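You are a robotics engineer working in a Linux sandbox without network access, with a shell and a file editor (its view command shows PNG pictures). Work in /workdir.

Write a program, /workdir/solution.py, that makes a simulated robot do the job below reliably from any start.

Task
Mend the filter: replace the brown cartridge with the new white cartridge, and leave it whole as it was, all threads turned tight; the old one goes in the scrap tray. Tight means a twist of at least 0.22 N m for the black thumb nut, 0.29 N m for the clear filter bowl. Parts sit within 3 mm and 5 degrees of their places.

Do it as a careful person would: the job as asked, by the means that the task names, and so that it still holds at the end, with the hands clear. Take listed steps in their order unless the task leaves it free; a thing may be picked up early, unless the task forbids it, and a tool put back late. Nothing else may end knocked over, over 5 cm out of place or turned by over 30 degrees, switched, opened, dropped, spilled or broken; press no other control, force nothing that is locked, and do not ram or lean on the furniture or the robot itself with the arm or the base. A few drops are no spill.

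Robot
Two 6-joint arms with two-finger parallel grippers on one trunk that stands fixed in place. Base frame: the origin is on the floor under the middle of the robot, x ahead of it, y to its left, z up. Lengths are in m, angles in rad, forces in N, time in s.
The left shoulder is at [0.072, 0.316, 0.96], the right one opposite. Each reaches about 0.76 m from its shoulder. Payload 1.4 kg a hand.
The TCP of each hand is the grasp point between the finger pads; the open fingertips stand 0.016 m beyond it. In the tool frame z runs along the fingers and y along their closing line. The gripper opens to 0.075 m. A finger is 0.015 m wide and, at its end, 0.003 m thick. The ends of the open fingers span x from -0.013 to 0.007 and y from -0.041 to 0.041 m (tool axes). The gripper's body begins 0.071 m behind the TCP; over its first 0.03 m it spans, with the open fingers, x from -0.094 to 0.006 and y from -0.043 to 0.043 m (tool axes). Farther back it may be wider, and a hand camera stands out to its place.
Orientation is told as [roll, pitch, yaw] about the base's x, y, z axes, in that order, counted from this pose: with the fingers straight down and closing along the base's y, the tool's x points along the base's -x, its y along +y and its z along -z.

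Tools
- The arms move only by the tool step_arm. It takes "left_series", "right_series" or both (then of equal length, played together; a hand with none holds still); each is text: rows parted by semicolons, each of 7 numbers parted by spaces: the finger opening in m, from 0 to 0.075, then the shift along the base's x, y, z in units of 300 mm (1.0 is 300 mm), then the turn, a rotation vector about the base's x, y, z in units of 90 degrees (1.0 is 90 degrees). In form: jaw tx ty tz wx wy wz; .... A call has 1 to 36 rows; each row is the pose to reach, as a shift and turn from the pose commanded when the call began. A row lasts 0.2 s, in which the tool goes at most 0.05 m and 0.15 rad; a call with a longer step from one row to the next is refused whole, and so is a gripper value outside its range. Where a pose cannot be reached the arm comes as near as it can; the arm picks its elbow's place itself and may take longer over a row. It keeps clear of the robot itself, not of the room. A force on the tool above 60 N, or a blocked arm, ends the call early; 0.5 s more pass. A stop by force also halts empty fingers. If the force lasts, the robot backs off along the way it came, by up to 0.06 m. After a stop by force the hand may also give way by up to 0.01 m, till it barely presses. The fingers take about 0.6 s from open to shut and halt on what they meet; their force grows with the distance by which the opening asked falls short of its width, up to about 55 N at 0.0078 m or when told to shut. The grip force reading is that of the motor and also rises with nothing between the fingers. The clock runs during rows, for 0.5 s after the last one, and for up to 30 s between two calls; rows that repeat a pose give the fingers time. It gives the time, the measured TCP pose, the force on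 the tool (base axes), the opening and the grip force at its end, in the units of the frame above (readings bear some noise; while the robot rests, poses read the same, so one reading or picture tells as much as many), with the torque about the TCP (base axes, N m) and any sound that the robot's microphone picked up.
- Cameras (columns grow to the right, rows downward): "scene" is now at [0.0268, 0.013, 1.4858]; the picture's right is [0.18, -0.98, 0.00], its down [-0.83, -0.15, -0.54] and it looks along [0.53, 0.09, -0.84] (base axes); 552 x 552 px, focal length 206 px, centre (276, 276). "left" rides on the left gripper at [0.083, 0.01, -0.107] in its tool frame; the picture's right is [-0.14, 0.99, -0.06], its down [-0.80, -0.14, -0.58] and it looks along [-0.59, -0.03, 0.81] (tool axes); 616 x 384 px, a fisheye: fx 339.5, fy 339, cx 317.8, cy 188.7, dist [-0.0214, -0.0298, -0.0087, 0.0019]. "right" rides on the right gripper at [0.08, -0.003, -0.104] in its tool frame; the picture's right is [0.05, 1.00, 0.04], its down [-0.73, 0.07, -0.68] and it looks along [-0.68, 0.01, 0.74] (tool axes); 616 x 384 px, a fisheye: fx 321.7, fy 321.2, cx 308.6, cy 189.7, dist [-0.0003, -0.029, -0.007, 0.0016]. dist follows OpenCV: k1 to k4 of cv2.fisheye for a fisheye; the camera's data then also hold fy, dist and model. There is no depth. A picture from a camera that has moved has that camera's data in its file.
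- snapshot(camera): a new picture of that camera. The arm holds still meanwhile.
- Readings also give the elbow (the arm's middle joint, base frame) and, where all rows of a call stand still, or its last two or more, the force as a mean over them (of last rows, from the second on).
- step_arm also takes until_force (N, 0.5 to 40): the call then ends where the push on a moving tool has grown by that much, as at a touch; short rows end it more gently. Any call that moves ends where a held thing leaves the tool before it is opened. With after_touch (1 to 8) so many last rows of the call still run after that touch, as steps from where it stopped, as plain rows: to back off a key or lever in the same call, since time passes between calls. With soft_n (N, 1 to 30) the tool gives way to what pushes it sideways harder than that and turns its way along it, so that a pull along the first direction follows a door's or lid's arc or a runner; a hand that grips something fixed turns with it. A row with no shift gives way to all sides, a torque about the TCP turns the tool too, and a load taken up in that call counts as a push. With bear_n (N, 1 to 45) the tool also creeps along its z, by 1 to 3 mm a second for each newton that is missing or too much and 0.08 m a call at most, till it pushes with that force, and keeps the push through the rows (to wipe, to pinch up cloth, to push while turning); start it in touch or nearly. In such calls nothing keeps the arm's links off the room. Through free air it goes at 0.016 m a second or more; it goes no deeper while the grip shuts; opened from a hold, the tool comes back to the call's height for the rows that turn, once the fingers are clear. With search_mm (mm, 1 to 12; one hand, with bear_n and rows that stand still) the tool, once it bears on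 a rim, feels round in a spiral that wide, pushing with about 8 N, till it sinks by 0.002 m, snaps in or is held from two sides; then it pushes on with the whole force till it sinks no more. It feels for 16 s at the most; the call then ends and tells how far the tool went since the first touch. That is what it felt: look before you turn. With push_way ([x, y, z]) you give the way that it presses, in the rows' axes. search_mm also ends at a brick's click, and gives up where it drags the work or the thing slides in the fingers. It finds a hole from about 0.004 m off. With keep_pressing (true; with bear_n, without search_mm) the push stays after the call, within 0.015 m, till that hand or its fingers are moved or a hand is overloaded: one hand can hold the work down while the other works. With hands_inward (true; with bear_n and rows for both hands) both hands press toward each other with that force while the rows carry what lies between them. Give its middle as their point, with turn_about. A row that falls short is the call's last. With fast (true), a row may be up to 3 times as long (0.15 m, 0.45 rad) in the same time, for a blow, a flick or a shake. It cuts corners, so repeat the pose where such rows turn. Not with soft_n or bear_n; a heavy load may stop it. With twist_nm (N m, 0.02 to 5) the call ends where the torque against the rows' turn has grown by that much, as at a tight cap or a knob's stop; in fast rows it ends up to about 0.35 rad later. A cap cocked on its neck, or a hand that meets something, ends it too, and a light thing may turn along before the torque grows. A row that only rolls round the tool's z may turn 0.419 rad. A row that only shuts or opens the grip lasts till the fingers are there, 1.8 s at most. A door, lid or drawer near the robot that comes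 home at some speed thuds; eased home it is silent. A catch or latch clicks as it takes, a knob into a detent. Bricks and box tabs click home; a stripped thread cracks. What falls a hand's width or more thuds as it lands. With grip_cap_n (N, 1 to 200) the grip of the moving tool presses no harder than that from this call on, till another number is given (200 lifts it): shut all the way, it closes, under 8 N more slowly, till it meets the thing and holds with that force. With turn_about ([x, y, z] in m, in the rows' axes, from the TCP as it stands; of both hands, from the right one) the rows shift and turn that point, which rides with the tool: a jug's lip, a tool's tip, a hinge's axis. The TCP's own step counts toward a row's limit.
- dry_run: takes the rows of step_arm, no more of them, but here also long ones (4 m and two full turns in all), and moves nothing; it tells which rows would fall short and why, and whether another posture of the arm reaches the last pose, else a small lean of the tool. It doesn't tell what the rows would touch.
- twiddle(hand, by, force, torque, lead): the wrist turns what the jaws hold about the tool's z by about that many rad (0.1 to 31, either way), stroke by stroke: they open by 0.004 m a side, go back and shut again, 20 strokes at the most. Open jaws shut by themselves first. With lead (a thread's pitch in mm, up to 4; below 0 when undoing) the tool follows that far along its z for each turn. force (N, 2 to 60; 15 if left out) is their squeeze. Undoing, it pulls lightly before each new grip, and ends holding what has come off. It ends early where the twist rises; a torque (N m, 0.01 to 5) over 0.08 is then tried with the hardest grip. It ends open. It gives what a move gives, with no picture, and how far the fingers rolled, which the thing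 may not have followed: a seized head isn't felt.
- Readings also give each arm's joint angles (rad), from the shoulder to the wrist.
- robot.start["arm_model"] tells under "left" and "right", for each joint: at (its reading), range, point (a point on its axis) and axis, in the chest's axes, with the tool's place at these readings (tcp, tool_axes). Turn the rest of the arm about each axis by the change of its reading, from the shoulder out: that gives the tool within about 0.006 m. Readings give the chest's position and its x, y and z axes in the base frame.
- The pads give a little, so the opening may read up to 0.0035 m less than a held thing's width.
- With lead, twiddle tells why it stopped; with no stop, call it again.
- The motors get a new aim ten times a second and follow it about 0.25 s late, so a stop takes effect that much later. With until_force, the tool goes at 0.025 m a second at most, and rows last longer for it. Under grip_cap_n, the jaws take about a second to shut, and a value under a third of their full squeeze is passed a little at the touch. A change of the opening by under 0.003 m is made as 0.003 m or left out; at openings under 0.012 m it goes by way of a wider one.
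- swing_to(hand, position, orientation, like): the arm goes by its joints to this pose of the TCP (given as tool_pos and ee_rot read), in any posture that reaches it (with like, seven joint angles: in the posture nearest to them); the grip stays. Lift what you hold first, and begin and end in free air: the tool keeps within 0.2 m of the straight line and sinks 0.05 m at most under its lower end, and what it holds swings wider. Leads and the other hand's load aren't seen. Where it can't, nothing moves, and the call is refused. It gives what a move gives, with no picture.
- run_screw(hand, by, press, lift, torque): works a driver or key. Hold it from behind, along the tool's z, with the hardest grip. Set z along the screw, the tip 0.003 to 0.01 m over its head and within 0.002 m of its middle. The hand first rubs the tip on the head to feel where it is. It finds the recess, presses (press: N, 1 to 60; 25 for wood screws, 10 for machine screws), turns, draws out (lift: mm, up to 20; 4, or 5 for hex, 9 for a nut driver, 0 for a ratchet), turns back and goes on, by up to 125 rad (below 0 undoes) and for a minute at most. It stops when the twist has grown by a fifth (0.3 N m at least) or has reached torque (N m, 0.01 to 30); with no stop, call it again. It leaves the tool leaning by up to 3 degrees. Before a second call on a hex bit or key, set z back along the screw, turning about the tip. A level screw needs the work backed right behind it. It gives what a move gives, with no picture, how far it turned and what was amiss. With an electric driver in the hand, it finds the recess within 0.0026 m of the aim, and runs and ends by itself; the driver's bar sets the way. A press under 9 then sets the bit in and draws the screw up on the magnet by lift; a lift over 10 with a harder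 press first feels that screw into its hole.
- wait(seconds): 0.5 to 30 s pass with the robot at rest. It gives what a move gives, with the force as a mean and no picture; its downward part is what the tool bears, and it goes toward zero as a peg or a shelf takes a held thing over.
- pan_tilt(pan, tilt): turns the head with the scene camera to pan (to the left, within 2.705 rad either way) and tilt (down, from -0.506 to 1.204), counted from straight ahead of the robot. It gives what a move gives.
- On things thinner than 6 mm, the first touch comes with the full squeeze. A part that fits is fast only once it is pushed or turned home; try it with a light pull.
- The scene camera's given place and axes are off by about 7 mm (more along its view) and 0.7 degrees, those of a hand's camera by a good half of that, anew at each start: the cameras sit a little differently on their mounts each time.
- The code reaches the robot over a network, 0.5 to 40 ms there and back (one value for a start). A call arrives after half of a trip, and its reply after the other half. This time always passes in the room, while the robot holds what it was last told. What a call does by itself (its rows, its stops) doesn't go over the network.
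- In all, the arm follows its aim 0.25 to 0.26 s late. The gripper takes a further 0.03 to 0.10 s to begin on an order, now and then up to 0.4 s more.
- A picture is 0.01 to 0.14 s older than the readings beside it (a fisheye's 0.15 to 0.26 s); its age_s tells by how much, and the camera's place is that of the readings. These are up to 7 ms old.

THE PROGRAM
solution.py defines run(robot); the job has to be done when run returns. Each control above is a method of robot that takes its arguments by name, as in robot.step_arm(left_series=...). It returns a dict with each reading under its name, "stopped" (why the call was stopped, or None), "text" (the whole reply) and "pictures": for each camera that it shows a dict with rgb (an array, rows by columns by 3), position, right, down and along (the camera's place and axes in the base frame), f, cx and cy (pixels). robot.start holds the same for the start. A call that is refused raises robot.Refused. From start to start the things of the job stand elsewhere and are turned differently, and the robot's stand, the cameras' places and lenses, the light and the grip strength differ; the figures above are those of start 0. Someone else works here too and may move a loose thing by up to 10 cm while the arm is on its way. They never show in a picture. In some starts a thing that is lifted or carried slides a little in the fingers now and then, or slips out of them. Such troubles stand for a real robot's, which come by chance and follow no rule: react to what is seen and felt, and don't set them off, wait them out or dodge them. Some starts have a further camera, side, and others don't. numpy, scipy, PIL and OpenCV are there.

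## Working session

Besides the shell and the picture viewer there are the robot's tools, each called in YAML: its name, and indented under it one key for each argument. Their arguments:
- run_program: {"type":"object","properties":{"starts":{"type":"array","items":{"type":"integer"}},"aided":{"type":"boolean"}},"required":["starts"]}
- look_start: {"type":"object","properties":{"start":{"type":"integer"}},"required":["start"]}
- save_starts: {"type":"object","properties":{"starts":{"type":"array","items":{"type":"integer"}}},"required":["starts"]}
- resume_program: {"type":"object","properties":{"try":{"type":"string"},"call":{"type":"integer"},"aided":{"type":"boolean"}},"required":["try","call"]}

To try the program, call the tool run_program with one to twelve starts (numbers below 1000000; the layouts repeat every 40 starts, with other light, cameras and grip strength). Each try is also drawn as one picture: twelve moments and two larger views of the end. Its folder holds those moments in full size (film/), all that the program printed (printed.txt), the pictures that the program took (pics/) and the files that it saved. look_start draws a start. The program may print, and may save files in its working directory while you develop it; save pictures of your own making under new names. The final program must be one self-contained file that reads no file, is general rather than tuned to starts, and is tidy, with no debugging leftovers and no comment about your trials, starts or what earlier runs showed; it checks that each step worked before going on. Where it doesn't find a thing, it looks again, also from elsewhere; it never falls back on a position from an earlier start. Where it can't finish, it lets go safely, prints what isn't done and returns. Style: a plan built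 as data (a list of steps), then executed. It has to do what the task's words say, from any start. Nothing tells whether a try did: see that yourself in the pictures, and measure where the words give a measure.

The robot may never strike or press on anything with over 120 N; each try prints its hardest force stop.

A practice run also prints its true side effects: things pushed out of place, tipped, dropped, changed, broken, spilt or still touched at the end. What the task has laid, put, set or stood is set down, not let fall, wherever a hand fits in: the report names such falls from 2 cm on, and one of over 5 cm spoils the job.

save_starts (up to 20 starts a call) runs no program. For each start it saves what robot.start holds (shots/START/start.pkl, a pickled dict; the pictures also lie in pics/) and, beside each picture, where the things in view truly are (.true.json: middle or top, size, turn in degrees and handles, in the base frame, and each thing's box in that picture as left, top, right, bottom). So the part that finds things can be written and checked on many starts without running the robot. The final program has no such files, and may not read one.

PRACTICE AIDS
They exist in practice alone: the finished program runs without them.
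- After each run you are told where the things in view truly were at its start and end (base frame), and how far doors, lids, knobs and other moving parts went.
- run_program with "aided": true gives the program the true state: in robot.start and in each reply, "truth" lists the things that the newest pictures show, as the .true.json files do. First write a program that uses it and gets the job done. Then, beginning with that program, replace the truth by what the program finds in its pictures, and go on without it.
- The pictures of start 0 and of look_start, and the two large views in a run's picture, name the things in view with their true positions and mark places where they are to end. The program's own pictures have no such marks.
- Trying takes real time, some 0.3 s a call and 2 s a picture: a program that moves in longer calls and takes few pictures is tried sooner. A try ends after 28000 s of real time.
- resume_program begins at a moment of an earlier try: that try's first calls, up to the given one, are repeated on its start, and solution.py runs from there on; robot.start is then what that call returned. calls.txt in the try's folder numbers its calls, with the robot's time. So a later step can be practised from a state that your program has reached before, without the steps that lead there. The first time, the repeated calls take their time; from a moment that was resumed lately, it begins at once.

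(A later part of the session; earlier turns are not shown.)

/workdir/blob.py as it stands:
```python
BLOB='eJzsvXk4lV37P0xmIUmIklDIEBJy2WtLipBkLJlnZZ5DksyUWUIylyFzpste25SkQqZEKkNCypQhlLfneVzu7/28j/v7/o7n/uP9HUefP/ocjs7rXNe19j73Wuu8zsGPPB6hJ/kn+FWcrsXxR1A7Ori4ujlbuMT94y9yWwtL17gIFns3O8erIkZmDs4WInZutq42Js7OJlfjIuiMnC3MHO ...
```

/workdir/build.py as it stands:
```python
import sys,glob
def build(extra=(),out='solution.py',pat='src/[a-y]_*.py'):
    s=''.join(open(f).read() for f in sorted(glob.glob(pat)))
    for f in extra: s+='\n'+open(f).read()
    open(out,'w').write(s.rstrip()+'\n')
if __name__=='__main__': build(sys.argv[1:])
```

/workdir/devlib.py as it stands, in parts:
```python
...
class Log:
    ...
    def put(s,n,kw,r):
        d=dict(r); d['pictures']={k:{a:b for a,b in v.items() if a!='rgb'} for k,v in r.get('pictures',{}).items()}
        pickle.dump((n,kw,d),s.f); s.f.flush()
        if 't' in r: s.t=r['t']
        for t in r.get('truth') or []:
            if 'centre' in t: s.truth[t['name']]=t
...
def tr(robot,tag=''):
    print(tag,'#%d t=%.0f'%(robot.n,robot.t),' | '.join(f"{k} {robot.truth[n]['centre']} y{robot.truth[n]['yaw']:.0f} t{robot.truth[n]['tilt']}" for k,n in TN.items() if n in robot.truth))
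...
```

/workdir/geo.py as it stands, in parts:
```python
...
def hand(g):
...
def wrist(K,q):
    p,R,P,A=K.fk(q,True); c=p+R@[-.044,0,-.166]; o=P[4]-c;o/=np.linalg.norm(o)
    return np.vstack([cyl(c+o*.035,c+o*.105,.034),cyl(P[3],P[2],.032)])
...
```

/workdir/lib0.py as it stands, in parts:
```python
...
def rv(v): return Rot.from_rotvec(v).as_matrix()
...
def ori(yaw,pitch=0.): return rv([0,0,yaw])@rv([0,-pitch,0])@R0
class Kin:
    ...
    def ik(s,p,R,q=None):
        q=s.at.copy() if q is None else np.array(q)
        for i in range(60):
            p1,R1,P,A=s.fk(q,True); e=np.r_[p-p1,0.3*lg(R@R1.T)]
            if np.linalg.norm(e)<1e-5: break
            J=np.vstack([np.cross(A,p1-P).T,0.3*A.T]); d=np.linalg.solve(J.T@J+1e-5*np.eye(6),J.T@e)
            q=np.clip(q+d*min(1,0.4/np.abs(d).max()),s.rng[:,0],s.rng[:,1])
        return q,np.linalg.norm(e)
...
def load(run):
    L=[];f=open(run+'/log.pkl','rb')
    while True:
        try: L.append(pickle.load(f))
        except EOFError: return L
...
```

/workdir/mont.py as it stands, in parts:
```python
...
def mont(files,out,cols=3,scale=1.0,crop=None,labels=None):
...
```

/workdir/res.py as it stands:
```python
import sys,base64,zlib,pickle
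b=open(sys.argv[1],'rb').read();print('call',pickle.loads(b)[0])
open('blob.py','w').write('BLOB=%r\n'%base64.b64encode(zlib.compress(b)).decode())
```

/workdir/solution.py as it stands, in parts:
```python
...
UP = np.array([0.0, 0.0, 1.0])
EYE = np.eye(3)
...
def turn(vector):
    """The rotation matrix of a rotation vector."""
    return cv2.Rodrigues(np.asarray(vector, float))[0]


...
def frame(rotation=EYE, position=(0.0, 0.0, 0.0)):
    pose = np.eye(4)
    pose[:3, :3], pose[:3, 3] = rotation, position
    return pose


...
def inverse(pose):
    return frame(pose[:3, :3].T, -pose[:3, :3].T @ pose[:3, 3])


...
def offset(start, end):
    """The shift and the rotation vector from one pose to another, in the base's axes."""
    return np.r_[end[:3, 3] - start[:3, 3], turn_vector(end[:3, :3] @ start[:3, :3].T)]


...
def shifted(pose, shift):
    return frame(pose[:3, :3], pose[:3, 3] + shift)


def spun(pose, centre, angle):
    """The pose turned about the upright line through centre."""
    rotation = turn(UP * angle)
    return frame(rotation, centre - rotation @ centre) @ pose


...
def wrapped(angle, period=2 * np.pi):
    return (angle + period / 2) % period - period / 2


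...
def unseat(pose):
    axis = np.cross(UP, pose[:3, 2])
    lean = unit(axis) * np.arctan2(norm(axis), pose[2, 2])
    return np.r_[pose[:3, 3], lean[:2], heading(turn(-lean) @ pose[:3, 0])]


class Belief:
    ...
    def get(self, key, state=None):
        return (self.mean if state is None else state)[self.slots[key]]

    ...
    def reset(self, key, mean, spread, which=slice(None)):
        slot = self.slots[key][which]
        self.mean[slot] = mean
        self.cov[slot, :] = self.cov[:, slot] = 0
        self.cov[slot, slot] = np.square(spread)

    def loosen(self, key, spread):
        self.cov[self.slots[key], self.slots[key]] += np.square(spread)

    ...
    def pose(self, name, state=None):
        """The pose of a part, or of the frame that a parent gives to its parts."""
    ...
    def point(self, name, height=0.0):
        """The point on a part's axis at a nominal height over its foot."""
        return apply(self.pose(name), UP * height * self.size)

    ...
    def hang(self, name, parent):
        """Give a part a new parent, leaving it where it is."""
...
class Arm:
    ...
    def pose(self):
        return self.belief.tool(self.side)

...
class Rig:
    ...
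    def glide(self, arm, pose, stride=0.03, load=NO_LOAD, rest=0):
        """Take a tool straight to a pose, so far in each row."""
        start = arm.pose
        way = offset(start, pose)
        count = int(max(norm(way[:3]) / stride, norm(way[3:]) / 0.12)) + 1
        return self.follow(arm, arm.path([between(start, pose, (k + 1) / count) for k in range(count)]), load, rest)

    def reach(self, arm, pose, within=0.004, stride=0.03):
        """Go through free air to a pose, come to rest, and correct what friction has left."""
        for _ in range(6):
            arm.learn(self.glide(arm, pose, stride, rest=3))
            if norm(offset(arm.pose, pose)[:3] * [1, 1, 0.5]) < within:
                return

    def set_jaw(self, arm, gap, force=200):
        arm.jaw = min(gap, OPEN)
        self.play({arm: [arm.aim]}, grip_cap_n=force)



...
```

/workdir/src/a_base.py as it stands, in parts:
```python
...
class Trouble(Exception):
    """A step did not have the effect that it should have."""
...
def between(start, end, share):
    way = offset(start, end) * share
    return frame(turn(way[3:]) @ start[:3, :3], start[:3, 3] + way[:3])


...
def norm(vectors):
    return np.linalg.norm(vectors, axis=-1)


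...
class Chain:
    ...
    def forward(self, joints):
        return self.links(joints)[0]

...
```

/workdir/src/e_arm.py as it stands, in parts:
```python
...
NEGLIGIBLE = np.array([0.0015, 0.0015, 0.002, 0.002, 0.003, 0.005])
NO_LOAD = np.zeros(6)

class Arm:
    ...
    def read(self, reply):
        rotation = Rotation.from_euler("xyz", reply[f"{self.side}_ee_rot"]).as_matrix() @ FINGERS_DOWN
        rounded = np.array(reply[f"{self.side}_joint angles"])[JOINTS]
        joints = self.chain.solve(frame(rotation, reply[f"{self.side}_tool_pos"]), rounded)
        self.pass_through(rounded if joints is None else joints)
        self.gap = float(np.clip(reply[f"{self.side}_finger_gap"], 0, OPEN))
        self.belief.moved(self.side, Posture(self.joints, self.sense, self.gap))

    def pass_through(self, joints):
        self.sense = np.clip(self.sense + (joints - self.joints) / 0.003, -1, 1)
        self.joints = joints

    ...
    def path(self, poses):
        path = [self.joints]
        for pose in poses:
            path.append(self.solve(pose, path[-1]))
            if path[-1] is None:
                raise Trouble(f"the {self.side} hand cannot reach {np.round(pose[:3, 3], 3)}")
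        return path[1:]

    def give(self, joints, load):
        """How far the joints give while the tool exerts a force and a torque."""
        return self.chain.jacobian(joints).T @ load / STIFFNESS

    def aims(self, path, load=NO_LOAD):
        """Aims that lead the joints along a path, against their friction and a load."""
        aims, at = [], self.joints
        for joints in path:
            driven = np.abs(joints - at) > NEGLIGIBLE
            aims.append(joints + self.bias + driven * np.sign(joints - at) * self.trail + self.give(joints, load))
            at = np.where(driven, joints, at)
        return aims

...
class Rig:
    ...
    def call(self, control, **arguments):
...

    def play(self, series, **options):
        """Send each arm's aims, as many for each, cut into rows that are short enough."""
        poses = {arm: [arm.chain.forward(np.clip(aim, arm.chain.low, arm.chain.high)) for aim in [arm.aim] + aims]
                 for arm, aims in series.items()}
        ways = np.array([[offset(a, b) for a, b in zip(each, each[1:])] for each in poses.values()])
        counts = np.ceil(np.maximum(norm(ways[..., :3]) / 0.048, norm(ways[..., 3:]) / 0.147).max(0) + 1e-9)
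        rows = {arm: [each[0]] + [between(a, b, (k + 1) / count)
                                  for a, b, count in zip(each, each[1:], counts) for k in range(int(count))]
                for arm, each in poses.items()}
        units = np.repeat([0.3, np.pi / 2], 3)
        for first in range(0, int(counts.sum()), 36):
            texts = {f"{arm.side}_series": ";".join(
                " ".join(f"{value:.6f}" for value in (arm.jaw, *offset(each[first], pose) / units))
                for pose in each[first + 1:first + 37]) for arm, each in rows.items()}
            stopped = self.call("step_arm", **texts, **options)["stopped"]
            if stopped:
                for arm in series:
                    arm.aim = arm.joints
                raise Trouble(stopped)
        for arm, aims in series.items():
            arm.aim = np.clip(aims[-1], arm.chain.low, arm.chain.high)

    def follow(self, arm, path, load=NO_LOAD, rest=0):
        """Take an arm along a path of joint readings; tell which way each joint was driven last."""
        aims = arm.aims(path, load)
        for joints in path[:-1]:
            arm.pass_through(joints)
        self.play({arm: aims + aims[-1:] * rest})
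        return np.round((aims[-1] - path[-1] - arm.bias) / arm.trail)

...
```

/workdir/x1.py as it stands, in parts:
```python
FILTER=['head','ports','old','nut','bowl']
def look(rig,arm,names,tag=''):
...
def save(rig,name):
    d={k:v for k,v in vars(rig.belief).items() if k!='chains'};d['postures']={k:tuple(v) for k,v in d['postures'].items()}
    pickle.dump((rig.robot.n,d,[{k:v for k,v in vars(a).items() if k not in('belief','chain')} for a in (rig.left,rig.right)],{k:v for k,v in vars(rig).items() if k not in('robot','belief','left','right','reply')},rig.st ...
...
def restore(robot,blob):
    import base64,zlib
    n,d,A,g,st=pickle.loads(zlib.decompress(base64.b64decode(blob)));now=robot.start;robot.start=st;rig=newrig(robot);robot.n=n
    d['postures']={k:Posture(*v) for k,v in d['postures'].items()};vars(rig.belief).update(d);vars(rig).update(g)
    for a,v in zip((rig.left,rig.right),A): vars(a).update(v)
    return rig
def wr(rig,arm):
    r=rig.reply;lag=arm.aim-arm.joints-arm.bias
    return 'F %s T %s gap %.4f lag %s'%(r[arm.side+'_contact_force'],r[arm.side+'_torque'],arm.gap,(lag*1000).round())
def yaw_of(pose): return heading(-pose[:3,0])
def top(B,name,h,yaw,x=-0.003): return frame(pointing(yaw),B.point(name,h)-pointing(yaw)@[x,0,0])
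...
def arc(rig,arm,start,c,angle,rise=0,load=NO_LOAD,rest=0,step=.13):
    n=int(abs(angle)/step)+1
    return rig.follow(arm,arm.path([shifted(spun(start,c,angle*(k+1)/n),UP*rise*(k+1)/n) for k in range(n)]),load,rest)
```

```bash
cd /workdir && cat runs/017*/out.txt | sed 's/| old.*//; s/  */ /g'
```

```text
0 F [7.9, -0.4, -3.5] T [0.18, 0.0, -0.11] gap 0.0554 lag [ -1. -33. 2. -11. -20. 19.] L [-0.8 0.4 2.7 3.4 -4.2 -6.6] R [ 0.2 0.4 0.4 1.2 -2. 1.5]
look 116 right head 0.44 625 [ 1.3814 -0.3134 -0.35 ]
 #116 t=174 head [0.394, 0.253, 0.789] y-69 t0 | nut [0.394, 0.253, 0.842] y-69 t0 | bowl [0.394, 0.253, 0.822] y131 t0 
[-0. 0. 0.0414 0. 0. 0. ]
1 F [6.8, 0.3, -3.4] T [0.13, -0.13, -0.12] gap 0.0551 lag [ -0. -33. 0. -14. -18. 23.] L [ -2.2 0.4 2.3 2.6 0.1 -10.3] R [ 0.1 -0. -0. 0.3 0.5 -1.5]
look 121 right head 0.45 630 [-0.3897 -0.2334 -0.0931]
 #121 t=184 head [0.395, 0.252, 0.789] y-69 t0 | nut [0.395, 0.252, 0.842] y-69 t0 | bowl [0.395, 0.252, 0.823] y-143 t0 
[-0. 0. 0.0418 0. 0. 0. ]
2 F [7.2, -0.3, -1.1] T [0.06, 0.07, -0.05] gap 0.0548 lag [ -3. -20. 4. -11. -14. 20.] L [ 1. -1.7 7.5 -9.9 -18.5 -7.8] R [ 0.1 0.2 0.3 0.6 0.8 -0.9]
look 126 right head 0.42 603 [0.066 0.6532 0.1325]
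 #126 t=194 head [0.395, 0.252, 0.789] y-69 t0 | nut [0.395, 0.252, 0.842] y-69 t0 | bowl [0.397, 0.25, 0.825] y-55 t1 
[-0. 0. 0.0438 0. 0. 0. ]
look 128 left head 0.49 471 [-2.2475 0.9026 -0.6363]
look 129 right head 0.53 666 [ 0.1836 -0.0002 -0.0394]
 #129 t=196 head [0.395, 0.252, 0.789] y-69 t0 | nut [0.395, 0.252, 0.842] y-69 t0 | bowl [0.394, 0.25, 0.855] y-55 t1 
look 131 left head 0.60 490 [ 0.1603 -0.192 -0.0206]
look 132 right head 0.56 579 [0.0216 0.0263 0.1538]
 #132 t=199 head [0.395, 0.253, 0.789] y-69 t0 | nut [0.395, 0.252, 0.842] y-69 t0 | bowl [0.392, 0.25, 0.911] y-55 t1 
F [1.7, 0.4, 7.3] T [-0.03, 0.28, -0.01] gap 0.0548 lag [ 3. 33. 23. -27. -3. 5.] [-0.001 0.0005 -0.0006 0.0005 0.0021 0.0026]
look 139 left bowl 0.62 166 [-0.0274 -0.3435 0.2851]
 #139 t=209 head [0.396, 0.253, 0.789] y-69 t0 | nut [0.396, 0.252, 0.842] y-69 t0 | bowl [0.38, 0.416, 0.781] y-101 t0 
look 142 left head 0.59 414 [-0.307 1.3017 0.0582]
look 144 left head 0.59 470 [ 0.7226 -0.5579 0.2907]
look 145 right head 0.53 543 [ 0.0426 -0.1261 0.1519]
saved s4 145
0 F [8.6, -0.8, -3.4] T [-0.25, -0.09, -0.19] gap 0.0258 lag [ -5. -37. 9. 20. -4. 28.] L [ -0.1 -0.4 1.6 -1.4 1.1 -17.7] R [ 0.1 0.1 0.1 0.4 0.4 -0.3]
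0 F [9.6, -1.0, -3.9] T [-0.12, 0.01, -0.09] gap 0.0258 lag [ -5. -39. 12. 17. -7. 16.] L [-0.1 -1. 1.5 -0.3 4.4 -5.7] R [-0. 0. -0.1 1.2 -0.8 0.3]
0 F [8.8, -1.5, -3.9] T [-0.02, 0.02, -0.07] gap 0.0258 lag [ -5. -38. 10. 12. -8. 17.] L [-0.2 -0.9 1.5 -0.9 3.6 -5.4] R [ 0.1 0.1 0.1 0.5 0.4 -0.2]
0 F [8.3, -1.7, -3.3] T [0.05, -0.05, -0.07] gap 0.0258 lag [ -6. -37. 7. 6. -11. 18.] L [-0.5 -1. 1.3 0.1 2.3 -7.1] R [ 0.1 0.2 0.1 1.7 -0.2 -0.4]
0 F [8.9, -2.1, -3.3] T [0.05, 0.2, -0.07] gap 0.0258 lag [ -6. -36. 8. 5. -12. 18.] L [-0. -1.2 1.7 -0.3 0.3 -8.3] R [ 0.2 0.3 0.3 1.1 -0.1 -0.3]
0 F [8.5, -1.2, -4.0] T [-0.01, -0.03, -0.12] gap 0.0258 lag [ -7. -36. 7. 3. -13. 21.] L [ -0.4 -1.3 1.7 0. 0.7 -11.3] R [ 0.1 0.2 0.2 0.9 -0. -0.2]
0 F [8.1, -0.5, -4.1] T [0.05, -0.02, -0.09] gap 0.0258 lag [ -7. -35. 7. 1. -15. 16.] L [-0.1 -0.7 1.7 0.5 0.2 -4.7] R [ 0.1 0.3 0.3 1. -0.1 -0.2]
0 F [8.1, -0.8, -4.4] T [0.1, -0.09, -0.06] gap 0.0258 lag [ -3. -38. 8. 6. -12. 20.] L [-0.2 -0.4 1.5 -1.9 2.8 -5.7] R [ 0. 0.2 0.2 1.7 -1. -0.1]
look 155 left head 0.58 391 [-1.8728 1.7196 -0.5478]
 #155 t=228 head [0.395, 0.254, 0.789] y-69 t0 | nut [0.394, 0.254, 0.842] y16 t0 | bowl [0.38, 0.416, 0.781] y-101 t0 
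[0. 0. 0.1034 0. 0. 0. ]
1 F [6.8, -0.8, -3.1] T [0.21, -0.02, -0.1] gap 0.0261 lag [ -0. -37. 7. -14. -13. 26.] L [ -1. -0.3 1.7 -1.2 3.7 -11.5] R [ 0.2 0.2 0.2 1.6 -0.5 -0.4]
2 F [7.1, 0.1, -2.3] T [0.19, -0.13, -0.04] gap 0.0261 lag [ 1. -38. 9. -17. -12. 29.] L [ -1.1 -0.1 1.8 -2. 5.4 -13.6] R [ 0. -0. -0. -0.7 0.1 0.1]
3 F [7.0, -0.7, -2.3] T [0.18, -0.06, -0.08] gap 0.0264 lag [ -2. -36. 6. -14. -14. 22.] L [-0.9 -0. 1.6 0.4 3.6 -7.7] R [ 0.3 0.3 0.4 0.9 0.4 -0.7]
look 168 left head 0.59 398 [ 0.9231 -0.6007 -0.6485]
 #168 t=255 head [0.395, 0.254, 0.789] y-70 t0 | nut [0.395, 0.254, 0.843] y-87 t0 | bowl [0.38, 0.416, 0.781] y-101 t0 
[0. 0. 0.1043 0. 0. 0. ]
4 F [7.0, -0.7, -4.7] T [0.18, -0.08, -0.1] gap 0.0264 lag [ 1. -36. 4. -12. -15. 22.] L [-1.2 0.2 1.3 -0.1 3.4 -7.2] R [-0. -0.1 -0.1 0.6 -1. 0.2]
5 F [7.1, -0.4, -2.3] T [0.15, -0.06, -0.08] gap 0.0264 lag [ -1. -34. 4. -11. -14. 20.] L [-0.7 -0.3 1.7 -0.7 0.6 -6.9] R [ 0.3 0.3 0.5 0.8 -0.2 -0.6]
6 F [7.2, 0.4, -2.3] T [0.0, 0.02, -0.1] gap 0.0261 lag [ -3. -34. 3. -10. -16. 21.] L [-0.7 -0. 1.7 0.8 -0.2 -6.8] R [ 0.1 0.1 0. 1.9 -1.6 -0.4]
look 181 left head 0.58 398 [-0.1649 -0.6469 -0.6385]
 #181 t=283 head [0.395, 0.254, 0.789] y-70 t0 | nut [0.395, 0.254, 0.844] y170 t0 | bowl [0.38, 0.416, 0.781] y-101 t0 
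[0. 0. 0.1052 0. 0. 0. ]
7 F [7.1, 0.1, -3.8] T [0.06, -0.13, -0.08] gap 0.0258 lag [ -1. -38. 7. -16. -14. 21.] L [-1.2 -0.3 1.3 -0.9 6.1 -7.6] R [ 0. -0. -0. 0. 0.1 -0.1]
8 F [8.6, 0.1, -2.8] T [0.13, -0.04, -0.1] gap 0.0261 lag [ -2. -33. 2. -8. -13. 16.] L [-0.2 -0.4 1.6 -1. -1.9 -2.6] R [ 0.2 0.2 0.2 1.8 -1. -0.8]
9 F [7.8, -0.4, -2.6] T [0.08, 0.02, -0.16] gap 0.0261 lag [ -1. -35. 5. -10. -17. 22.] L [-0.4 0.1 1.7 1.6 -0.3 -8.6] R [ 0.2 0.3 0.3 1.7 -0.3 -0.5]
look 194 left head 0.59 396 [ 0.3602 -0.5562 -0.4802]
 #194 t=310 head [0.395, 0.254, 0.789] y-70 t0 | nut [0.395, 0.254, 0.845] y68 t0 | bowl [0.38, 0.416, 0.781] y-101 t0 
[0. 0. 0.1062 0. 0. 0. ]
10 F [7.6, -0.5, -3.7] T [0.06, 0.08, -0.1] gap 0.0264 lag [ 1. -33. 2. -14. -14. 21.] L [-1.9 0.2 1.6 -0.2 4.2 -6.5] R [ 0.3 0.4 0.4 2.2 -0.9 -0.9]
11 F [7.5, 0.2, -3.2] T [0.07, -0.03, -0.1] gap 0.0264 lag [ -0. -31. -2. -6. -17. 23.] L [-1.3 0.1 1.4 1.5 -2. -9.2] R [ 0.1 0.2 0.2 0.8 0.2 -0.1]
12 F [7.1, 0.3, -3.3] T [0.18, -0.05, -0.13] gap 0.0261 lag [ -2. -34. 3. -9. -17. 25.] L [ -0.8 0.2 1.4 2. -0.2 -11.3] R [ 0.2 0.2 0.2 2.5 -1.3 -0.5]
look 207 left head 0.60 396 [ 0.0366 -0.3927 -0.4855]
 #207 t=338 head [0.395, 0.254, 0.789] y-70 t0 | nut [0.395, 0.254, 0.846] y-35 t0 | bowl [0.38, 0.416, 0.781] y-101 t0 
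[0. 0. 0.1071 0. 0. 0. ]
13 F [8.1, -0.5, -2.6] T [0.08, 0.0, -0.11] gap 0.0258 lag [ -3. -33. 1. -10. -20. 16.] L [-1. 0.5 1.2 4.2 0.6 -2.1] R [ 0. 0.2 0.2 0.5 -0.4 -0.7]
14 F [7.6, 1.0, -3.0] T [0.07, -0.15, -0.1] gap 0.0258 lag [ 1. -38. 7. -16. -14. 24.] L [-1.2 0.2 1.5 -0.3 5.7 -9.4] R [-0. -0.1 -0.1 -0.3 -0.4 0.1]
15 F [7.9, -0.1, -3.0] T [0.02, 0.05, -0.11] gap 0.0261 lag [ -1. -36. 7. -15. -16. 15.] L [-0.6 -0.1 1.6 0.7 3.7 -1.8] R [ 0.3 0.3 0.3 2.9 -2. -0.2]
look 220 left head 0.60 396 [ 0.2806 -0.4676 -0.4843]
 #220 t=366 head [0.395, 0.254, 0.789] y-70 t0 | nut [0.395, 0.254, 0.847] y-138 t0 | bowl [0.38, 0.416, 0.781] y-101 t0 
[0. 0. 0.108 0. 0. 0. ]
16 F [6.8, 0.0, -2.7] T [0.16, -0.14, -0.09] gap 0.0261 lag [ -2. -36. 5. -12. -18. 25.] L [ -0.9 0.1 1.4 2.2 1.8 -11.3] R [ 0.2 0.1 0.2 -0.5 0.5 -1. ]
17 F [7.0, -0.5, -3.1] T [0.1, -0.03, -0.1] gap 0.0264 lag [ -1. -34. 2. -7. -13. 18.] L [-0.1 -0.5 1.5 -1.5 -2.4 -4.6] R [ 0.2 0.4 0.4 2.1 -3.5 2.6]
18 F [7.7, -0.9, -3.6] T [0.14, 0.03, -0.07] gap 0.0264 lag [ -3. -36. 4. -7. -15. 20.] L [ 0. -0.2 1.2 0.1 -1.5 -6.1] R [ 0.3 0.3 0.4 2.3 -0.7 -1. ]
look 233 left head 0.60 390 [-0.3248 -1.1524 -0.4703]
 #233 t=394 head [0.395, 0.254, 0.789] y-70 t0 | nut [0.395, 0.254, 0.848] y119 t0 | bowl [0.38, 0.416, 0.781] y-101 t0 
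[0. 0. 0.1088 0. 0. 0. ]
19 F [7.9, -0.4, -2.8] T [0.02, -0.01, -0.09] gap 0.0261 lag [ -1. -33. 0. -10. -16. 22.] L [-1.4 0. 1.3 1.2 0.8 -8.1] R [ 0.2 0.3 0.3 1.4 -0.5 -0.6]
20 F [6.4, -0.3, -4.0] T [0.13, -0.06, -0.1] gap 0.0258 lag [ -0. -36. 5. -15. -17. 23.] L [-1.4 0.4 1.3 2.4 5. -8.9] R [ 0.2 0.2 0.2 1.5 -0.5 -0.3]
21 F [7.3, -0.5, -2.9] T [0.08, -0.15, -0.11] gap 0.0258 lag [ -1. -39. 7. -13. -18. 26.] L [ -0.8 0.2 0.9 2.7 4.2 -12.8] R [ 0.1 0. -0. 1.2 -0.2 -1.1]
look 246 left head 0.59 394 [ 0.7748 -1.0826 -0.2366]
 #246 t=421 head [0.396, 0.254, 0.789] y-70 t0 | nut [0.396, 0.254, 0.848] y15 t0 | bowl [0.38, 0.416, 0.781] y-101 t0 
[0. 0. 0.1097 0. 0. 0. ]
22 F [8.2, 0.8, -3.1] T [-0.18, 0.12, -0.1] gap 0.0261 lag [ -2. -34. 3. -13. -17. 17.] L [-1.5 0.1 1.4 2.1 3.7 -3.6] R [ 0.1 0.2 0.2 1.7 -1.1 -0.8]
23 F [7.1, 1.0, -1.7] T [0.09, -0.11, -0.09] gap 0.0261 lag [ -0. -37. 5. -13. -19. 27.] L [ -1.5 0.4 1. 3.3 4.8 -13. ] R [ 0.1 0. 0.1 -0.3 0.1 -0.2]
24 F [7.5, -0.7, -2.7] T [0.08, -0.05, -0.1] gap 0.0264 lag [ -0. -38. 6. -12. -15. 24.] L [ -0.8 -0.1 1. 0.3 3.5 -10.8] R [ 0.1 0.1 0.1 1.3 -0.6 -0.2]
look 259 left head 0.61 392 [ 0.1266 -0.1951 -0.2433]
 #259 t=448 head [0.396, 0.254, 0.789] y-70 t0 | nut [0.396, 0.254, 0.849] y-87 t0 | bowl [0.38, 0.416, 0.781] y-101 t0 
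[0. 0. 0.1105 0. 0. 0. ]
25 F [7.5, -1.5, 0.1] T [0.07, 0.06, -0.08] gap 0.0264 lag [ -3. -22. 11. -6. -8. 17.] L [ 4.3 -1.2 7.4 -5.8 -24.1 -3.5] R [-0. -0. -0.1 0.6 -0.3 -0.1]
look 264 left head 0.52 405 [-1.1497 0.1472 -0.1303]
 #264 t=457 head [0.396, 0.254, 0.789] y-70 t0 | nut [0.401, 0.251, 0.856] y-1 t2 | bowl [0.38, 0.416, 0.781] y-101 t0 
[0. 0. 0.1105 0. 0. 0. ]
saved s5 264
real time 617.1039569377899 cpu 10.342137685
```

```bash
cd /workdir && ls -l --time-style=full-iso runs/009*/solution.py runs/009*/film.png | awk '{print $7,$9}' | sort | cut -c1-8,19-
cat >> x1.py <<'E'
def put_down(rig,L,name,xy,dyaw,gap,high=.12):
    B=rig.belief
    goal=frame(turn(UP*(unseat(B.pose(name))[5]+dyaw)),[*xy,B.table]);P=goal@inverse(B.pose(name))@L.pose
    rig.glide(L,shifted(P,UP*high));rig.reach(L,shifted(P,UP*.01));rig.glide(L,shifted(P,-UP*.004),.006,rest=2);print(wr(rig,L),offset(P,L.pose))
    B.hang(name,'table');B.reset(name,0,0,[2,3,4]);B.loosen(name,[.002,.002,0,0,0,0])
    rig.set_jaw(L,gap);rig.reach(L,shifted(P,UP*.05));look(rig,L,[name]);tr(rig.robot)
def rel(B,a,b='head'): return unseat(inverse(B.pose(b))@B.pose(a))[:5]*1000
def over(B,L,name,h,yaw):
    H=B.pose('head');P=H@frame(EYE,UP*h*B.size)@inverse(B.pose(name))@L.pose
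    return H@frame(turn(UP*wrapped(yaw-yaw_of(P))))@inverse(H)@P
E
cat > e3.py <<'E'
def main(robot):
    rig=restore(robot,BLOB);B=rig.belief;L,R=rig.left,rig.right
    y0,y1=.1,1.6;F=FILTER[:-1]
    B.mean[B.slots['nut'][2]]+=.007
    B.hang('nut','left');B.reset('nut',[.003,0,-.019,0,0,0],[.002,.001,.002,.01,.01,0])
    rig.reach(L,shifted(L.pose,UP*.03),stride=.02);look(rig,L,['nut']);print(B.get('nut'))
    put_down(rig,L,'nut',[.45,.37],-1.3,.05)
    F=F[:-1]
    rig.glide(L,shifted(L.pose,UP*.1))
    rig.reach(L,top(B,'old',.11,.6));rig.set_jaw(L,.06);look(rig,L,F)
    rig.reach(L,top(B,'old',.052,.6),.002,.015);look(rig,L,F);look(rig,R,F)
    rig.set_jaw(L,0,20);B.hang('old','left');B.loosen('old',[.001,.001,.001,.01,.01,0]);print(wr(rig,L))
    rig.reach(L,shifted(L.pose,UP*.08),stride=.01);look(rig,L,F);look(rig,R,F);tr(robot);print(rel(B,'old'))
    P=L.pose
    rig.reach(L,shifted(P,[.02,.06,0]));look(rig,L,F);look(rig,R,F[:2])
    rig.reach(L,over(B,L,'old',.121,.6),.0015);look(rig,L,F);print(rel(B,'old'))
    save(rig,'s6')
    rig.glide(L,over(B,L,'old',.038,.6),.008,rest=2);print(wr(rig,L),rel(B,'old'));look(rig,L,F);tr(robot)
    rig.set_jaw(L,.06);B.put('old','head',[0,0,.0443,0,0,0],[.001,.001,0,0,0,0])
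    rig.reach(L,top(B,'old',.12,.6));look(rig,L,F);tr(robot);print(B.get('old'))
    rig.glide(L,top(B,'nut',.14,.3));rig.reach(L,top(B,'nut',.05,.3));look(rig,L,['nut'])
    rig.reach(L,top(B,'nut',.02,.3),.0015,.01);rig.set_jaw(L,0,35);B.hang('nut','left');B.loosen('nut',[.001,.002,.001,.01,.01,0])
    rig.glide(L,shifted(L.pose,UP*.14));F=FILTER[:-1]
    rig.reach(L,over(B,L,'nut',.122,y1),.0015);look(rig,L,F);look(rig,R,F);print(rel(B,'nut'));tr(robot)
    rig.reach(L,over(B,L,'nut',.118,y1),.001);look(rig,R,F);print(rel(B,'nut'));tr(robot)
    save(rig,'s7')
    rig.glide(L,over(B,L,'nut',.109,y1),.003,np.r_[0,0,-3,0,0,0],rest=2);print(wr(rig,L));look(rig,R,F);print(rel(B,'nut'));tr(robot)
    P=L.pose;c=B.point('head')
    for k in range(3):
        arc(rig,L,spun(P,c,-.5*k),c,-.5,rest=2,load=np.r_[0,0,-4,0,0,0]);print(wr(rig,L));look(rig,R,F);print(rel(B,'nut'));tr(robot)
    rig.glide(L,shifted(L.pose,UP*.003),load=np.r_[0,0,3,0,0,0],rest=2);look(rig,R,F);print(rel(B,'nut'));tr(robot)
    save(rig,'s8')
E
python res.py runs/017_start32/s5.pkl; python build.py devlib.py x1.py blob.py e3.py
```

```text
00:00:00 runs/009_start0/film.png
00:00:00 runs/009_start11/film.png
00:00:00 runs/009_start12/film.png
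00:00:00 runs/009_start15/film.png
00:00:00 runs/009_start29/film.png
00:00:00 runs/009_start3/film.png
00:00:00 runs/009_start30/film.png
00:00:00 runs/009_start33/film.png
17:27:59 runs/009_start30/solution.py
17:28:00 runs/009_start11/solution.py
17:28:03 runs/009_start0/solution.py
17:28:13 runs/009_start15/solution.py
17:28:28 runs/009_start3/solution.py
17:28:39 runs/009_start29/solution.py
17:28:48 runs/009_start33/solution.py
17:28:50 runs/009_start12/solution.py
call 264
```

resume_program:
  try: "017_start32"
  call: 264
  aided: true

```text
start 32: the program ran to its end; ended at 519 s after 54 calls; force stops 0; side effects: filter head is still touched; filter nut is still touched; picture: runs/018_start32/film.png
truly, at the start (base frame, m): brass filter head middle [0.405, 0.391, 0.789], turned -82.0 degrees; white cartridge middle [0.508, -0.211, 0.769], turned -178.0 degrees; black thumb nut middle [0.405, 0.391, 0.842], turned -82.0 degrees; clear filter bowl middle [0.405, 0.391, 0.816], turned 145.0 degrees; brown cartridge middle [0.405, 0.391, 0.805], turned -82.0 degrees; scrap tray top [0.524, 0.086, 0.735], turned -172.0 degrees; filter parts tray middle [0.617, -0.165, 0.738], turned -79.0 degrees; hall door middle [-0.192, 0.661, 0.996], turned to 0.0 degrees (shut 0.0, open 100.0); scrap tray middle [0.524, 0.086, 0.744], turned -172.0 degrees
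truly, at the end (base frame, m): brass filter head middle [0.395, 0.254, 0.789], turned -70.0 degrees; black thumb nut middle [0.395, 0.254, 0.849], turned -85.0 degrees; clear filter bowl middle [0.379, 0.416, 0.781], turned -101.0 degrees; brown cartridge middle [0.395, 0.254, 0.805], turned -70.0 degrees; scrap tray middle [0.524, 0.086, 0.744], turned -172.0 degrees; filter leaflet middle [0.76, 0.309, 0.865], turned -85.0 degrees; filter parts tray middle [0.617, -0.165, 0.738], turned -79.0 degrees
truly, parts that move: hall door turns from 0 (shut) to 100 (open) degrees: 0 at the start, 0 to 0 on the way, 0 at the end
```

```bash
cd /workdir; cat runs/018*/out.txt | sed 's/| new.*//; s/| bowl[^|]*//; s/  */ /g'
```

```text
look 266 left nut 0.75 45 [ 1.0139 -0.1839 1.3897]
[ 0.002 -0.0002 -0.0204 0.0004 0.0008 0. ]
F [3.5, 0.5, 4.7] T [-0.08, 0.08, -0.1] gap 0.0264 lag [ 0. 24. 19. -23. 12. 10.] [-0.0013 -0.0005 -0.0016 -0.0035 0.0061 -0.0017]
look 272 left nut 0.77 64 [1.3339 0.2728 0.3356]
 #272 t=467 head [0.396, 0.254, 0.789] y-70 t0 | nut [0.468, 0.365, 0.738] y-74 t0 | old [0.396, 0.254, 0.805] y-70 t0
look 276 left head 0.55 392 [ 0.0827 0.2794 -0.2585]
look 281 left head 0.55 498 [3.1604 1.1604 0.6326]
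look 282 right head 0.53 488 [-0.8509 2.5801 -0.2811]
F [5.7, 0.1, -0.4] T [-0.02, -0.01, -0.03] gap 0.0374 lag [ 3. -22. 12. 10. 3. 4.]
look 285 left head 0.58 389 [-1.3531 -0.646 -0.209 ]
look 286 right head 0.40 411 [-0.1102 0.0396 0.0466]
 #286 t=483 head [0.395, 0.254, 0.789] y-70 t0 | nut [0.468, 0.365, 0.738] y-74 t0 | old [0.395, 0.255, 0.885] y-70 t0
[ -1.1212 0.315 125.5802 4.927 -2.3679]
look 288 left head 0.57 423 [-1.095 -0.1665 0.0867]
look 289 right head 0.37 308 [-0.1021 0.0396 0.0124]
look 291 left head 0.58 389 [0.8547 0.3512 0.4542]
[ 0.0742 1.5001 122.176 5.2859 -4.4782]
saved s6 291
F [-0.9, 1.4, 6.3] T [0.1, 0.03, 0.0] gap 0.0374 lag [ 1. 31. 29. -37. 2. -0.] [-0.4301 -0.1607 44.9425 -3.9066 -0.583 ]
look 293 left head 0.53 443 [-0.5003 0.0095 0.2163]
 #293 t=491 head [0.395, 0.254, 0.789] y-70 t0 | nut [0.468, 0.365, 0.738] y-74 t0 | old [0.395, 0.254, 0.805] y-70 t0
look 296 left head 0.57 374 [-0.12 0.1924 -0.187 ]
 #296 t=494 head [0.395, 0.254, 0.789] y-70 t0 | nut [0.468, 0.365, 0.738] y-74 t0 | old [0.395, 0.254, 0.805] y-70 t0
[-0.0004 -0.0002 0.0443 0. 0. 0. ]
look 299 left nut 0.77 68 [ 0.0499 -0.9448 0.1835]
look 305 left head 0.56 411 [0.2344 0.4767 0.0802]
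look 306 right head 0.52 532 [ 0.1464 -0.0077 -0.0154]
[ -1.5996 0.8821 122.0531 -2.6313 0.5866]
 #306 t=508 head [0.396, 0.254, 0.789] y-70 t0 | nut [0.395, 0.255, 0.861] y0 t0 | old [0.395, 0.254, 0.805] y-70 t0
look 308 right head 0.50 541 [-0.0139 0.0367 0.0006]
[ 0.0138 0.1033 119.3196 0.7995 -0.4365]
 #308 t=510 head [0.396, 0.254, 0.789] y-70 t0 | nut [0.396, 0.253, 0.859] y0 t0 | old [0.395, 0.254, 0.805] y-70 t0
saved s7 308
F [-1.5, 0.0, 7.7] T [0.08, 0.15, 0.05] gap 0.0264 lag [ 0. 37. 32. -21. 12. -9.]
look 310 right head 0.48 547 [ 0.0378 0.0423 -0.002 ]
[ -0.6716 -0.4044 113.3215 -1.6489 1.2056]
 #310 t=512 head [0.396, 0.254, 0.789] y-70 t0 | nut [0.393, 0.253, 0.854] y0 t1 | old [0.395, 0.254, 0.805] y-70 t0
F [-6.2, 1.3, 2.1] T [-0.18, 0.29, 0.09] gap 0.0264 lag [ 6. 23. -3. 13. 20. -25.]
look 312 right head 0.47 559 [-0.0408 0.0674 -0.0094]
[ -1.5806 1.214 109.7483 -3.4111 8.3574]
 #312 t=514 head [0.395, 0.254, 0.789] y-70 t0 | nut [0.395, 0.254, 0.849] y-28 t0 | old [0.395, 0.254, 0.805] y-70 t0
F [-7.3, 0.9, 0.9] T [0.07, 0.01, 0.11] gap 0.0264 lag [ 3. 26. -7. 12. 2. -21.]
look 314 right head 0.52 556 [ 0.0747 0.091 -0.0946]
[ -1.3351 0.2312 110.7435 0.4885 7.4229]
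 #314 t=516 head [0.395, 0.254, 0.789] y-70 t0 | nut [0.395, 0.254, 0.849] y-57 t0 | old [0.395, 0.254, 0.805] y-70 t0
F [-8.0, 0.4, 1.5] T [0.17, -0.01, 0.12] gap 0.0264 lag [ 2. 29. -9. 11. -3. -18.]
look 316 right head 0.48 557 [-0.0287 -0.0594 0.0275]
[ -0.5518 0.2109 110.5148 1.1019 3.883 ]
 #316 t=518 head [0.395, 0.254, 0.789] y-70 t0 | nut [0.395, 0.254, 0.849] y-85 t0 | old [0.395, 0.254, 0.805] y-70 t0
look 318 right head 0.45 555 [ 0.0506 0.1312 -0.0253]
[ 0.003 1.6156 111.8247 5.6102 2.144 ]
 #318 t=519 head [0.395, 0.254, 0.789] y-70 t0 | nut [0.395, 0.254, 0.849] y-85 t0 | old [0.395, 0.254, 0.805] y-70 t0
saved s8 318
real time 132.0266978740692 cpu 7.070014735
```

```bash
cd /workdir && python - <<'E'
from mont import *
import glob
r='runs/018_start32/'
ims=[cv2.resize(cv2.imread(r+'fit%03d.jpg'%i)[y:y+640,x:x+1100],None,fx=.6,fy=.6,interpolation=cv2.INTER_AREA) for i,x,y in ((288,400,100),(289,740,0),(291,400,200),(305,400,200),(308,740,0),(310,740,0))]
mont(ims,'v/a.png',2)
E
```

```text
(no output)
```

View /workdir/v/a.png

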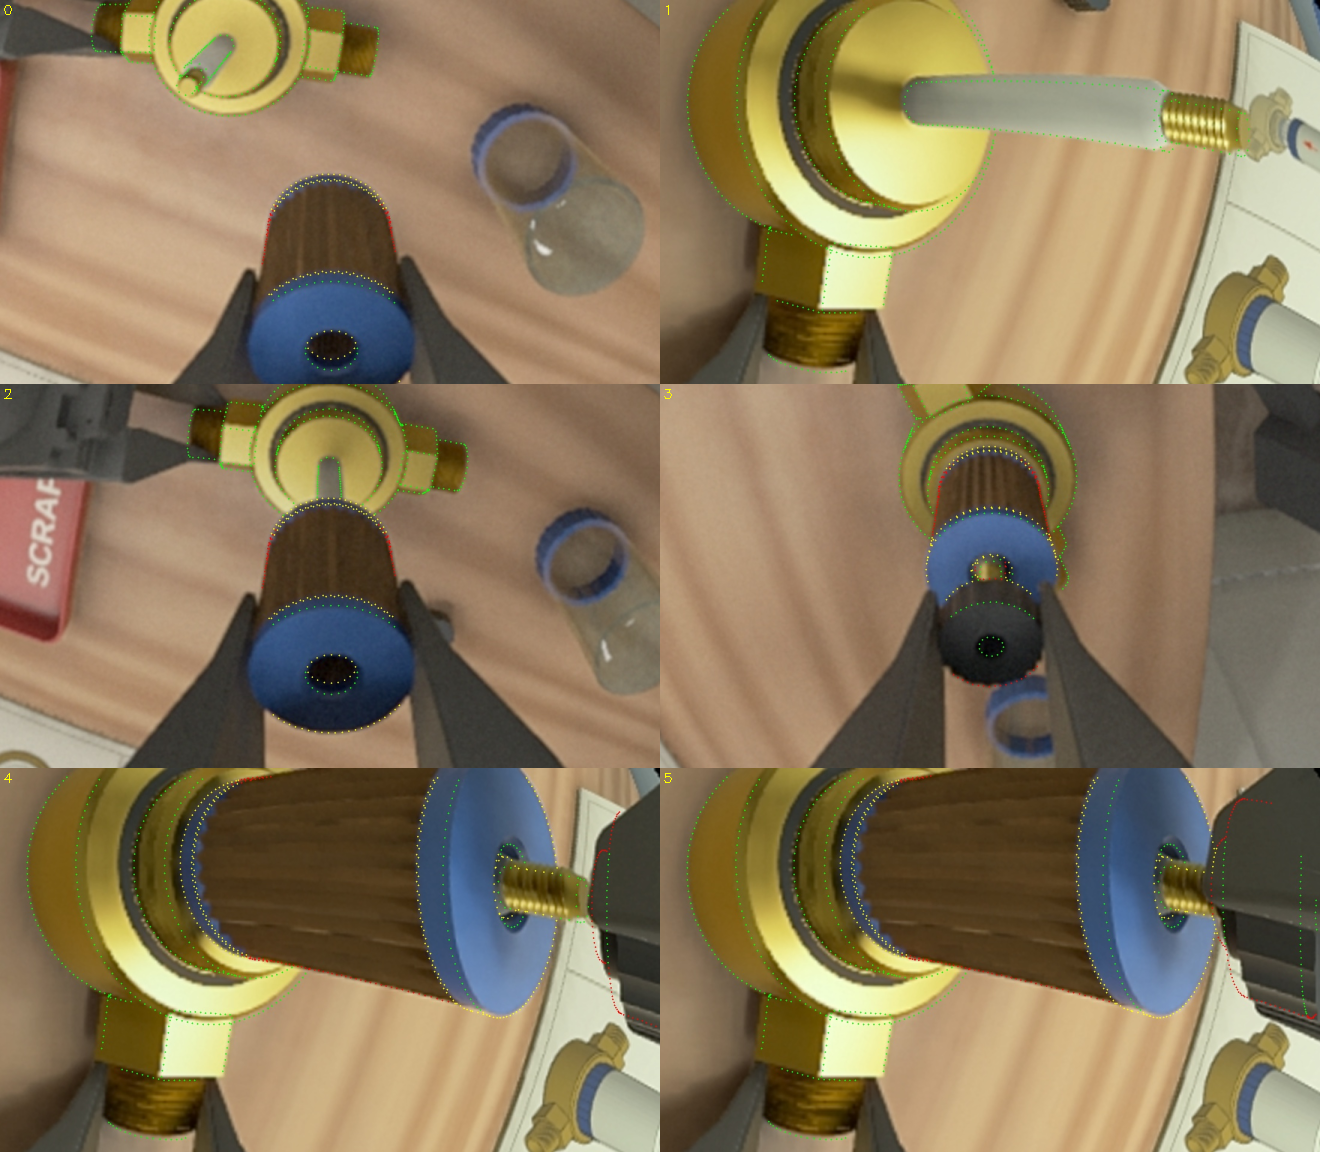

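```bash
cd /workdir && cat > t3.py <<'E'
from geo import *
st=pickle.load(open('shots/0/start.pkl','rb'));KL=Kin(st,'left');KR=Kin(st,'right')
yaws=np.arange(-1.2,2.5,.2);print(' '*22,' '.join('%4.1f'%y for y in yaws))
for c in ([.38,.25,.735],[.33,.1,.735]):
  c=np.array(c)
  for phi,psi,az,sg in [(30,20,-50,1),(30,20,-70,1),(30,20,-90,1),(30,20,-110,1),(35,22,-70,1),(35,22,-90,1),(30,20,170,-1),(30,20,-170,-1),(30,20,-150,-1)]:
    u=rv([0,0,np.radians(az)])[:,0]; w=rv(u*np.radians(phi*sg))@[0,0,1]; a=np.radians(psi)
    z=-(w*np.cos(a)+u*np.sin(a)); x=-(u*np.cos(a)-w*np.sin(a)); R=np.array([x,np.cross(z,x),z]).T
    p=c+[0,0,.0165]+u*.058-R@[-.002,0,.009];q,e=KR.ik(p,R,[-.9,1.2,1.2,.5,1.57,0])
    if e>1e-4: print(phi,psi,az,sg,'x');continue
    T=cKDTree(np.vstack([p+hand(.012)@R.T,wrist(KR,q)]));HL=hand(.034);o=[]
    for y in yaws:
        pl=c+[0,0,.118];ql,e=KL.ik(pl,ori(y),[0,.7,1.4,1,1.57,0]);o.append('%4d'%(1000*T.query(np.vstack([pl+HL@ori(y).T,wrist(KL,ql)]))[0].min()) if e<1e-4 else '   x')
    print('%-22s'%str((phi,psi,az,sg)),' '.join(o),q.round(1))
E
python t3.py
cat >> x1.py <<'E'
def stroke(rig,L,name,h,y0,y1,wide,tight,load,rise,step=.3):
    B=rig.belief;c=B.point(name);ya=yaw_of(L.pose)
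    def seg(a,b,st,dz0,dz1):
        n=int(abs(b-a)/st)+1
        return [shifted(top(B,name,h,a+(b-a)*(k+1)/n),UP*(dz0+(dz1-dz0)*(k+1)/n)) for k in range(n)]
    back=L.path(seg(ya,y0,.3,0,0));ab=L.aims(back)
    for q in back: L.pass_through(q)
    fw=L.path(seg(y0,y1,step,0,rise));af=L.aims(fw,load)
    aims=[L.aim]+ab+ab[-1:]+ab[-1:]*2+af+af[-1:]*2
    jaws=[wide]*(2+len(ab))+[tight]*(4+len(af))
    rig.play({L:aims},jaws={L:jaws},fast=True,grip_cap_n=200)
    return offset(shifted(top(B,name,h,y1),UP*rise),L.pose)
E
python - <<'E'
s=open('src/e_arm.py').read()
i=s.index('    def play(');j=s.index('    def follow(')
s=s[:i]+'''    def play(self, series, jaws=None, **options):
        """Send each arm's aims, as many for each, cut into rows that are short enough."""
        jaws = {arm: (jaws or {}).get(arm, [arm.jaw] * len(aims)) for arm, aims in series.items()}
        poses = {arm: [arm.chain.forward(np.clip(aim, arm.chain.low, arm.chain.high)) for aim in [arm.aim] + aims]
                 for arm, aims in series.items()}
        ways = np.array([[offset(a, b) for a, b in zip(each, each[1:])] for each in poses.values()])
        ways /= 3 if options.get("fast") else 1
        counts = np.maximum(norm(ways[..., :3]) / 0.048, norm(ways[..., 3:]) / 0.147).max(0).astype(int) + 1
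        rows = {arm: [(None, each[0])] + [(jaw, between(a, b, (k + 1) / count)) for a, b, count, jaw
                                          in zip(each, each[1:], counts, jaws[arm]) for k in range(count)]
                for arm, each in poses.items()}
        units = np.repeat([0.3, np.pi / 2], 3)
        for arm, aims in series.items():
            arm.aim, arm.jaw = np.clip(aims[-1], arm.chain.low, arm.chain.high), jaws[arm][-1]
        for first in range(0, counts.sum(), 36):
            texts = {f"{arm.side}_series": ";".join(
                " ".join(f"{value:.6f}" for value in (jaw, *offset(each[first][1], pose) / units))
                for jaw, pose in each[first + 1:first + 37]) for arm, each in rows.items()}
            stopped = self.call("step_arm", **texts, **options)["stopped"]
            if stopped:
                for arm in series:
                    arm.aim = arm.joints
                raise Trouble(stopped)

'''+s[j:]
s=s.replace('''        for joints in path:
            driven = np.abs(joints - at) > NEGLIGIBLE
            aims.append(joints + self.bias + driven * np.sign(joints - at) * self.trail + self.give(joints, load))
''','''        for joints, following in zip(path, path[1:] + path[-1:]):
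            driven = np.abs(joints - at) > NEGLIGIBLE
            lead = self.bias + driven * np.sign(joints - at) * self.trail + SLUGGISH * (following - joints)
            aims.append(joints + lead + self.give(joints, load))
''')
s=s.replace('NO_LOAD =','SLUGGISH = np.array([0.0, 0.0, 0.0, 0.5, 0.5, 0.5])  # the wrist follows later, by so much of a row\nNO_LOAD =')
open('src/e_arm.py','w').write(s)
E
cat > e3.py <<'E'
def main(robot):
    rig=restore(robot,BLOB);B=rig.belief;L,R=rig.left,rig.right
    F=FILTER[:-1]
    B.put('nut','head',[0,0,.1103,0,0,0],[0,0,.0005,0,0,0])
    y0,y1=1.7,-.1
    for s in range(24):
        R0=R.pose;t=time.time()
        o=stroke(rig,L,'nut',.019,y0,y1,.042,.0252,np.zeros(6),-.00036)
        B.mean[B.slots['nut'][2]]-=.00036
        print(s,'%.1f %.1f'%(robot.t,time.time()-t),wr(rig,L),'L',(o*1000).round(1),'R',(offset(R0,R.pose)*1000).round(1))
        if s%6==0 or s>18: B.loosen('nut',[0,0,.001,0,0,0]);B.loosen('head',[.001,.001,0,0,0,.01]);look(rig,L,F);tr(robot);print(B.get('nut'))
        if (L.aim-L.joints)[5]<-.033: break
    save(rig,'s9')
    rig.set_jaw(L,.04);rig.reach(L,top(B,'nut',.019,1.6),.002);rig.set_jaw(L,0);P=L.pose;c=B.point('nut');R0=R.pose
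    for k in range(22):
        a=-.06*(k+1);arc(rig,L,spun(P,c,a+.06),c,-.06,rest=2)
        print(k,wr(rig,L),'L',(offset(P,L.pose)*1000).round(1),'R',(offset(R0,R.pose)*1000).round(1),[x for x in rig.reply['text'].split('\n') if 'sound' in x or 'heard' in x])
        if k%3==2: robot.snapshot(camera='right');tr(robot)
        if abs(offset(R0,R.pose)[5])>.15: break
E
python res.py runs/018_start32/s8.pkl; python build.py devlib.py x1.py blob.py e3.py
```

```text
                       -1.2 -1.0 -0.8 -0.6 -0.4 -0.2 -0.0  0.2  0.4  0.6  0.8  1.0  1.2  1.4  1.6  1.8  2.0  2.2  2.4
(30, 20, -50, 1)          1    5    9    2    1    4   18   30   36   36   36   36   38   38   31   21   12    x    x [0.8 1.2 1.1 0.3 1.3 1.7]
(30, 20, -70, 1)          1    0    1    0    4   15   22   25   25   28   36   40   25    8    2    1    9    x    x [0.9 1.  1.5 0.  1.5 2. ]
30 20 -90 1 x
30 20 -110 1 x
(35, 22, -70, 1)          1    1    0    3   17   28   33   34   35   38   41   41   23   10   11   13   21    x    x [ 0.9  1.   1.6 -0.1  1.5  2. ]
35 22 -90 1 x
30 20 170 -1 x
30 20 -170 -1 x
30 20 -150 -1 x
(30, 20, -50, 1)          1    5    9    8    8   12   21   30   36   36   36   36   38   38    x    x    x    x    x [ 0.6  0.8  2.  -0.1  1.2  1.5]
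(30, 20, -70, 1)          1    0    1    1    7   20   29   35   36   35   37   40   33   20    x    x    x    x    x [ 0.7  0.7  2.2 -0.4  1.4  1.9]
30 20 -90 1 x
30 20 -110 1 x
(35, 22, -70, 1)          3    1    1    3   20   32   38   38   38   38   41   46   35   19    x    x    x    x    x [ 0.7  0.7  2.3 -0.6  1.4  1.9]
35 22 -90 1 x
30 20 170 -1 x
30 20 -170 -1 x
30 20 -150 -1 x
call 318
```

```bash
cd /workdir && sed -i 's/y0,y1=1.7,-.1/y0,y1=1.55,-.2/' e3.py && python build.py devlib.py x1.py blob.py e3.py
```

```text
(no output)
```

resume_program:
  try: "018_start32"
  call: 318
  aided: true

```text
start 32: the program ran to its end; ended at 667 s after 63 calls; force stops 0; side effects: filter head is still touched; filter nut is still touched; picture: runs/019_start32/film.png
truly, at the start (base frame, m): brass filter head middle [0.405, 0.391, 0.789], turned -82.0 degrees; white cartridge middle [0.508, -0.211, 0.769], turned -178.0 degrees; black thumb nut middle [0.405, 0.391, 0.842], turned -82.0 degrees; clear filter bowl middle [0.405, 0.391, 0.816], turned 145.0 degrees; brown cartridge middle [0.405, 0.391, 0.805], turned -82.0 degrees; scrap tray top [0.524, 0.086, 0.735], turned -172.0 degrees; filter parts tray middle [0.617, -0.165, 0.738], turned -79.0 degrees; hall door middle [-0.192, 0.661, 0.996], turned to 0.0 degrees (shut 0.0, open 100.0); scrap tray middle [0.524, 0.086, 0.744], turned -172.0 degrees
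truly, at the end (base frame, m): brass filter head middle [0.414, 0.254, 0.789], turned -78.0 degrees; black thumb nut middle [0.413, 0.255, 0.842], turned -133.0 degrees; clear filter bowl middle [0.379, 0.416, 0.781], turned -101.0 degrees; brown cartridge middle [0.413, 0.253, 0.806], turned -67.0 degrees; scrap tray top [0.524, 0.086, 0.735], turned -172.0 degrees; scrap tray middle [0.524, 0.086, 0.744], turned -172.0 degrees; filter leaflet middle [0.76, 0.309, 0.865], turned -85.0 degrees; filter parts tray middle [0.617, -0.165, 0.738], turned -79.0 degrees
truly, parts that move: hall door turns from 0 (shut) to 100 (open) degrees: 0 at the start, 0 to 0 on the way, 0 at the end
```

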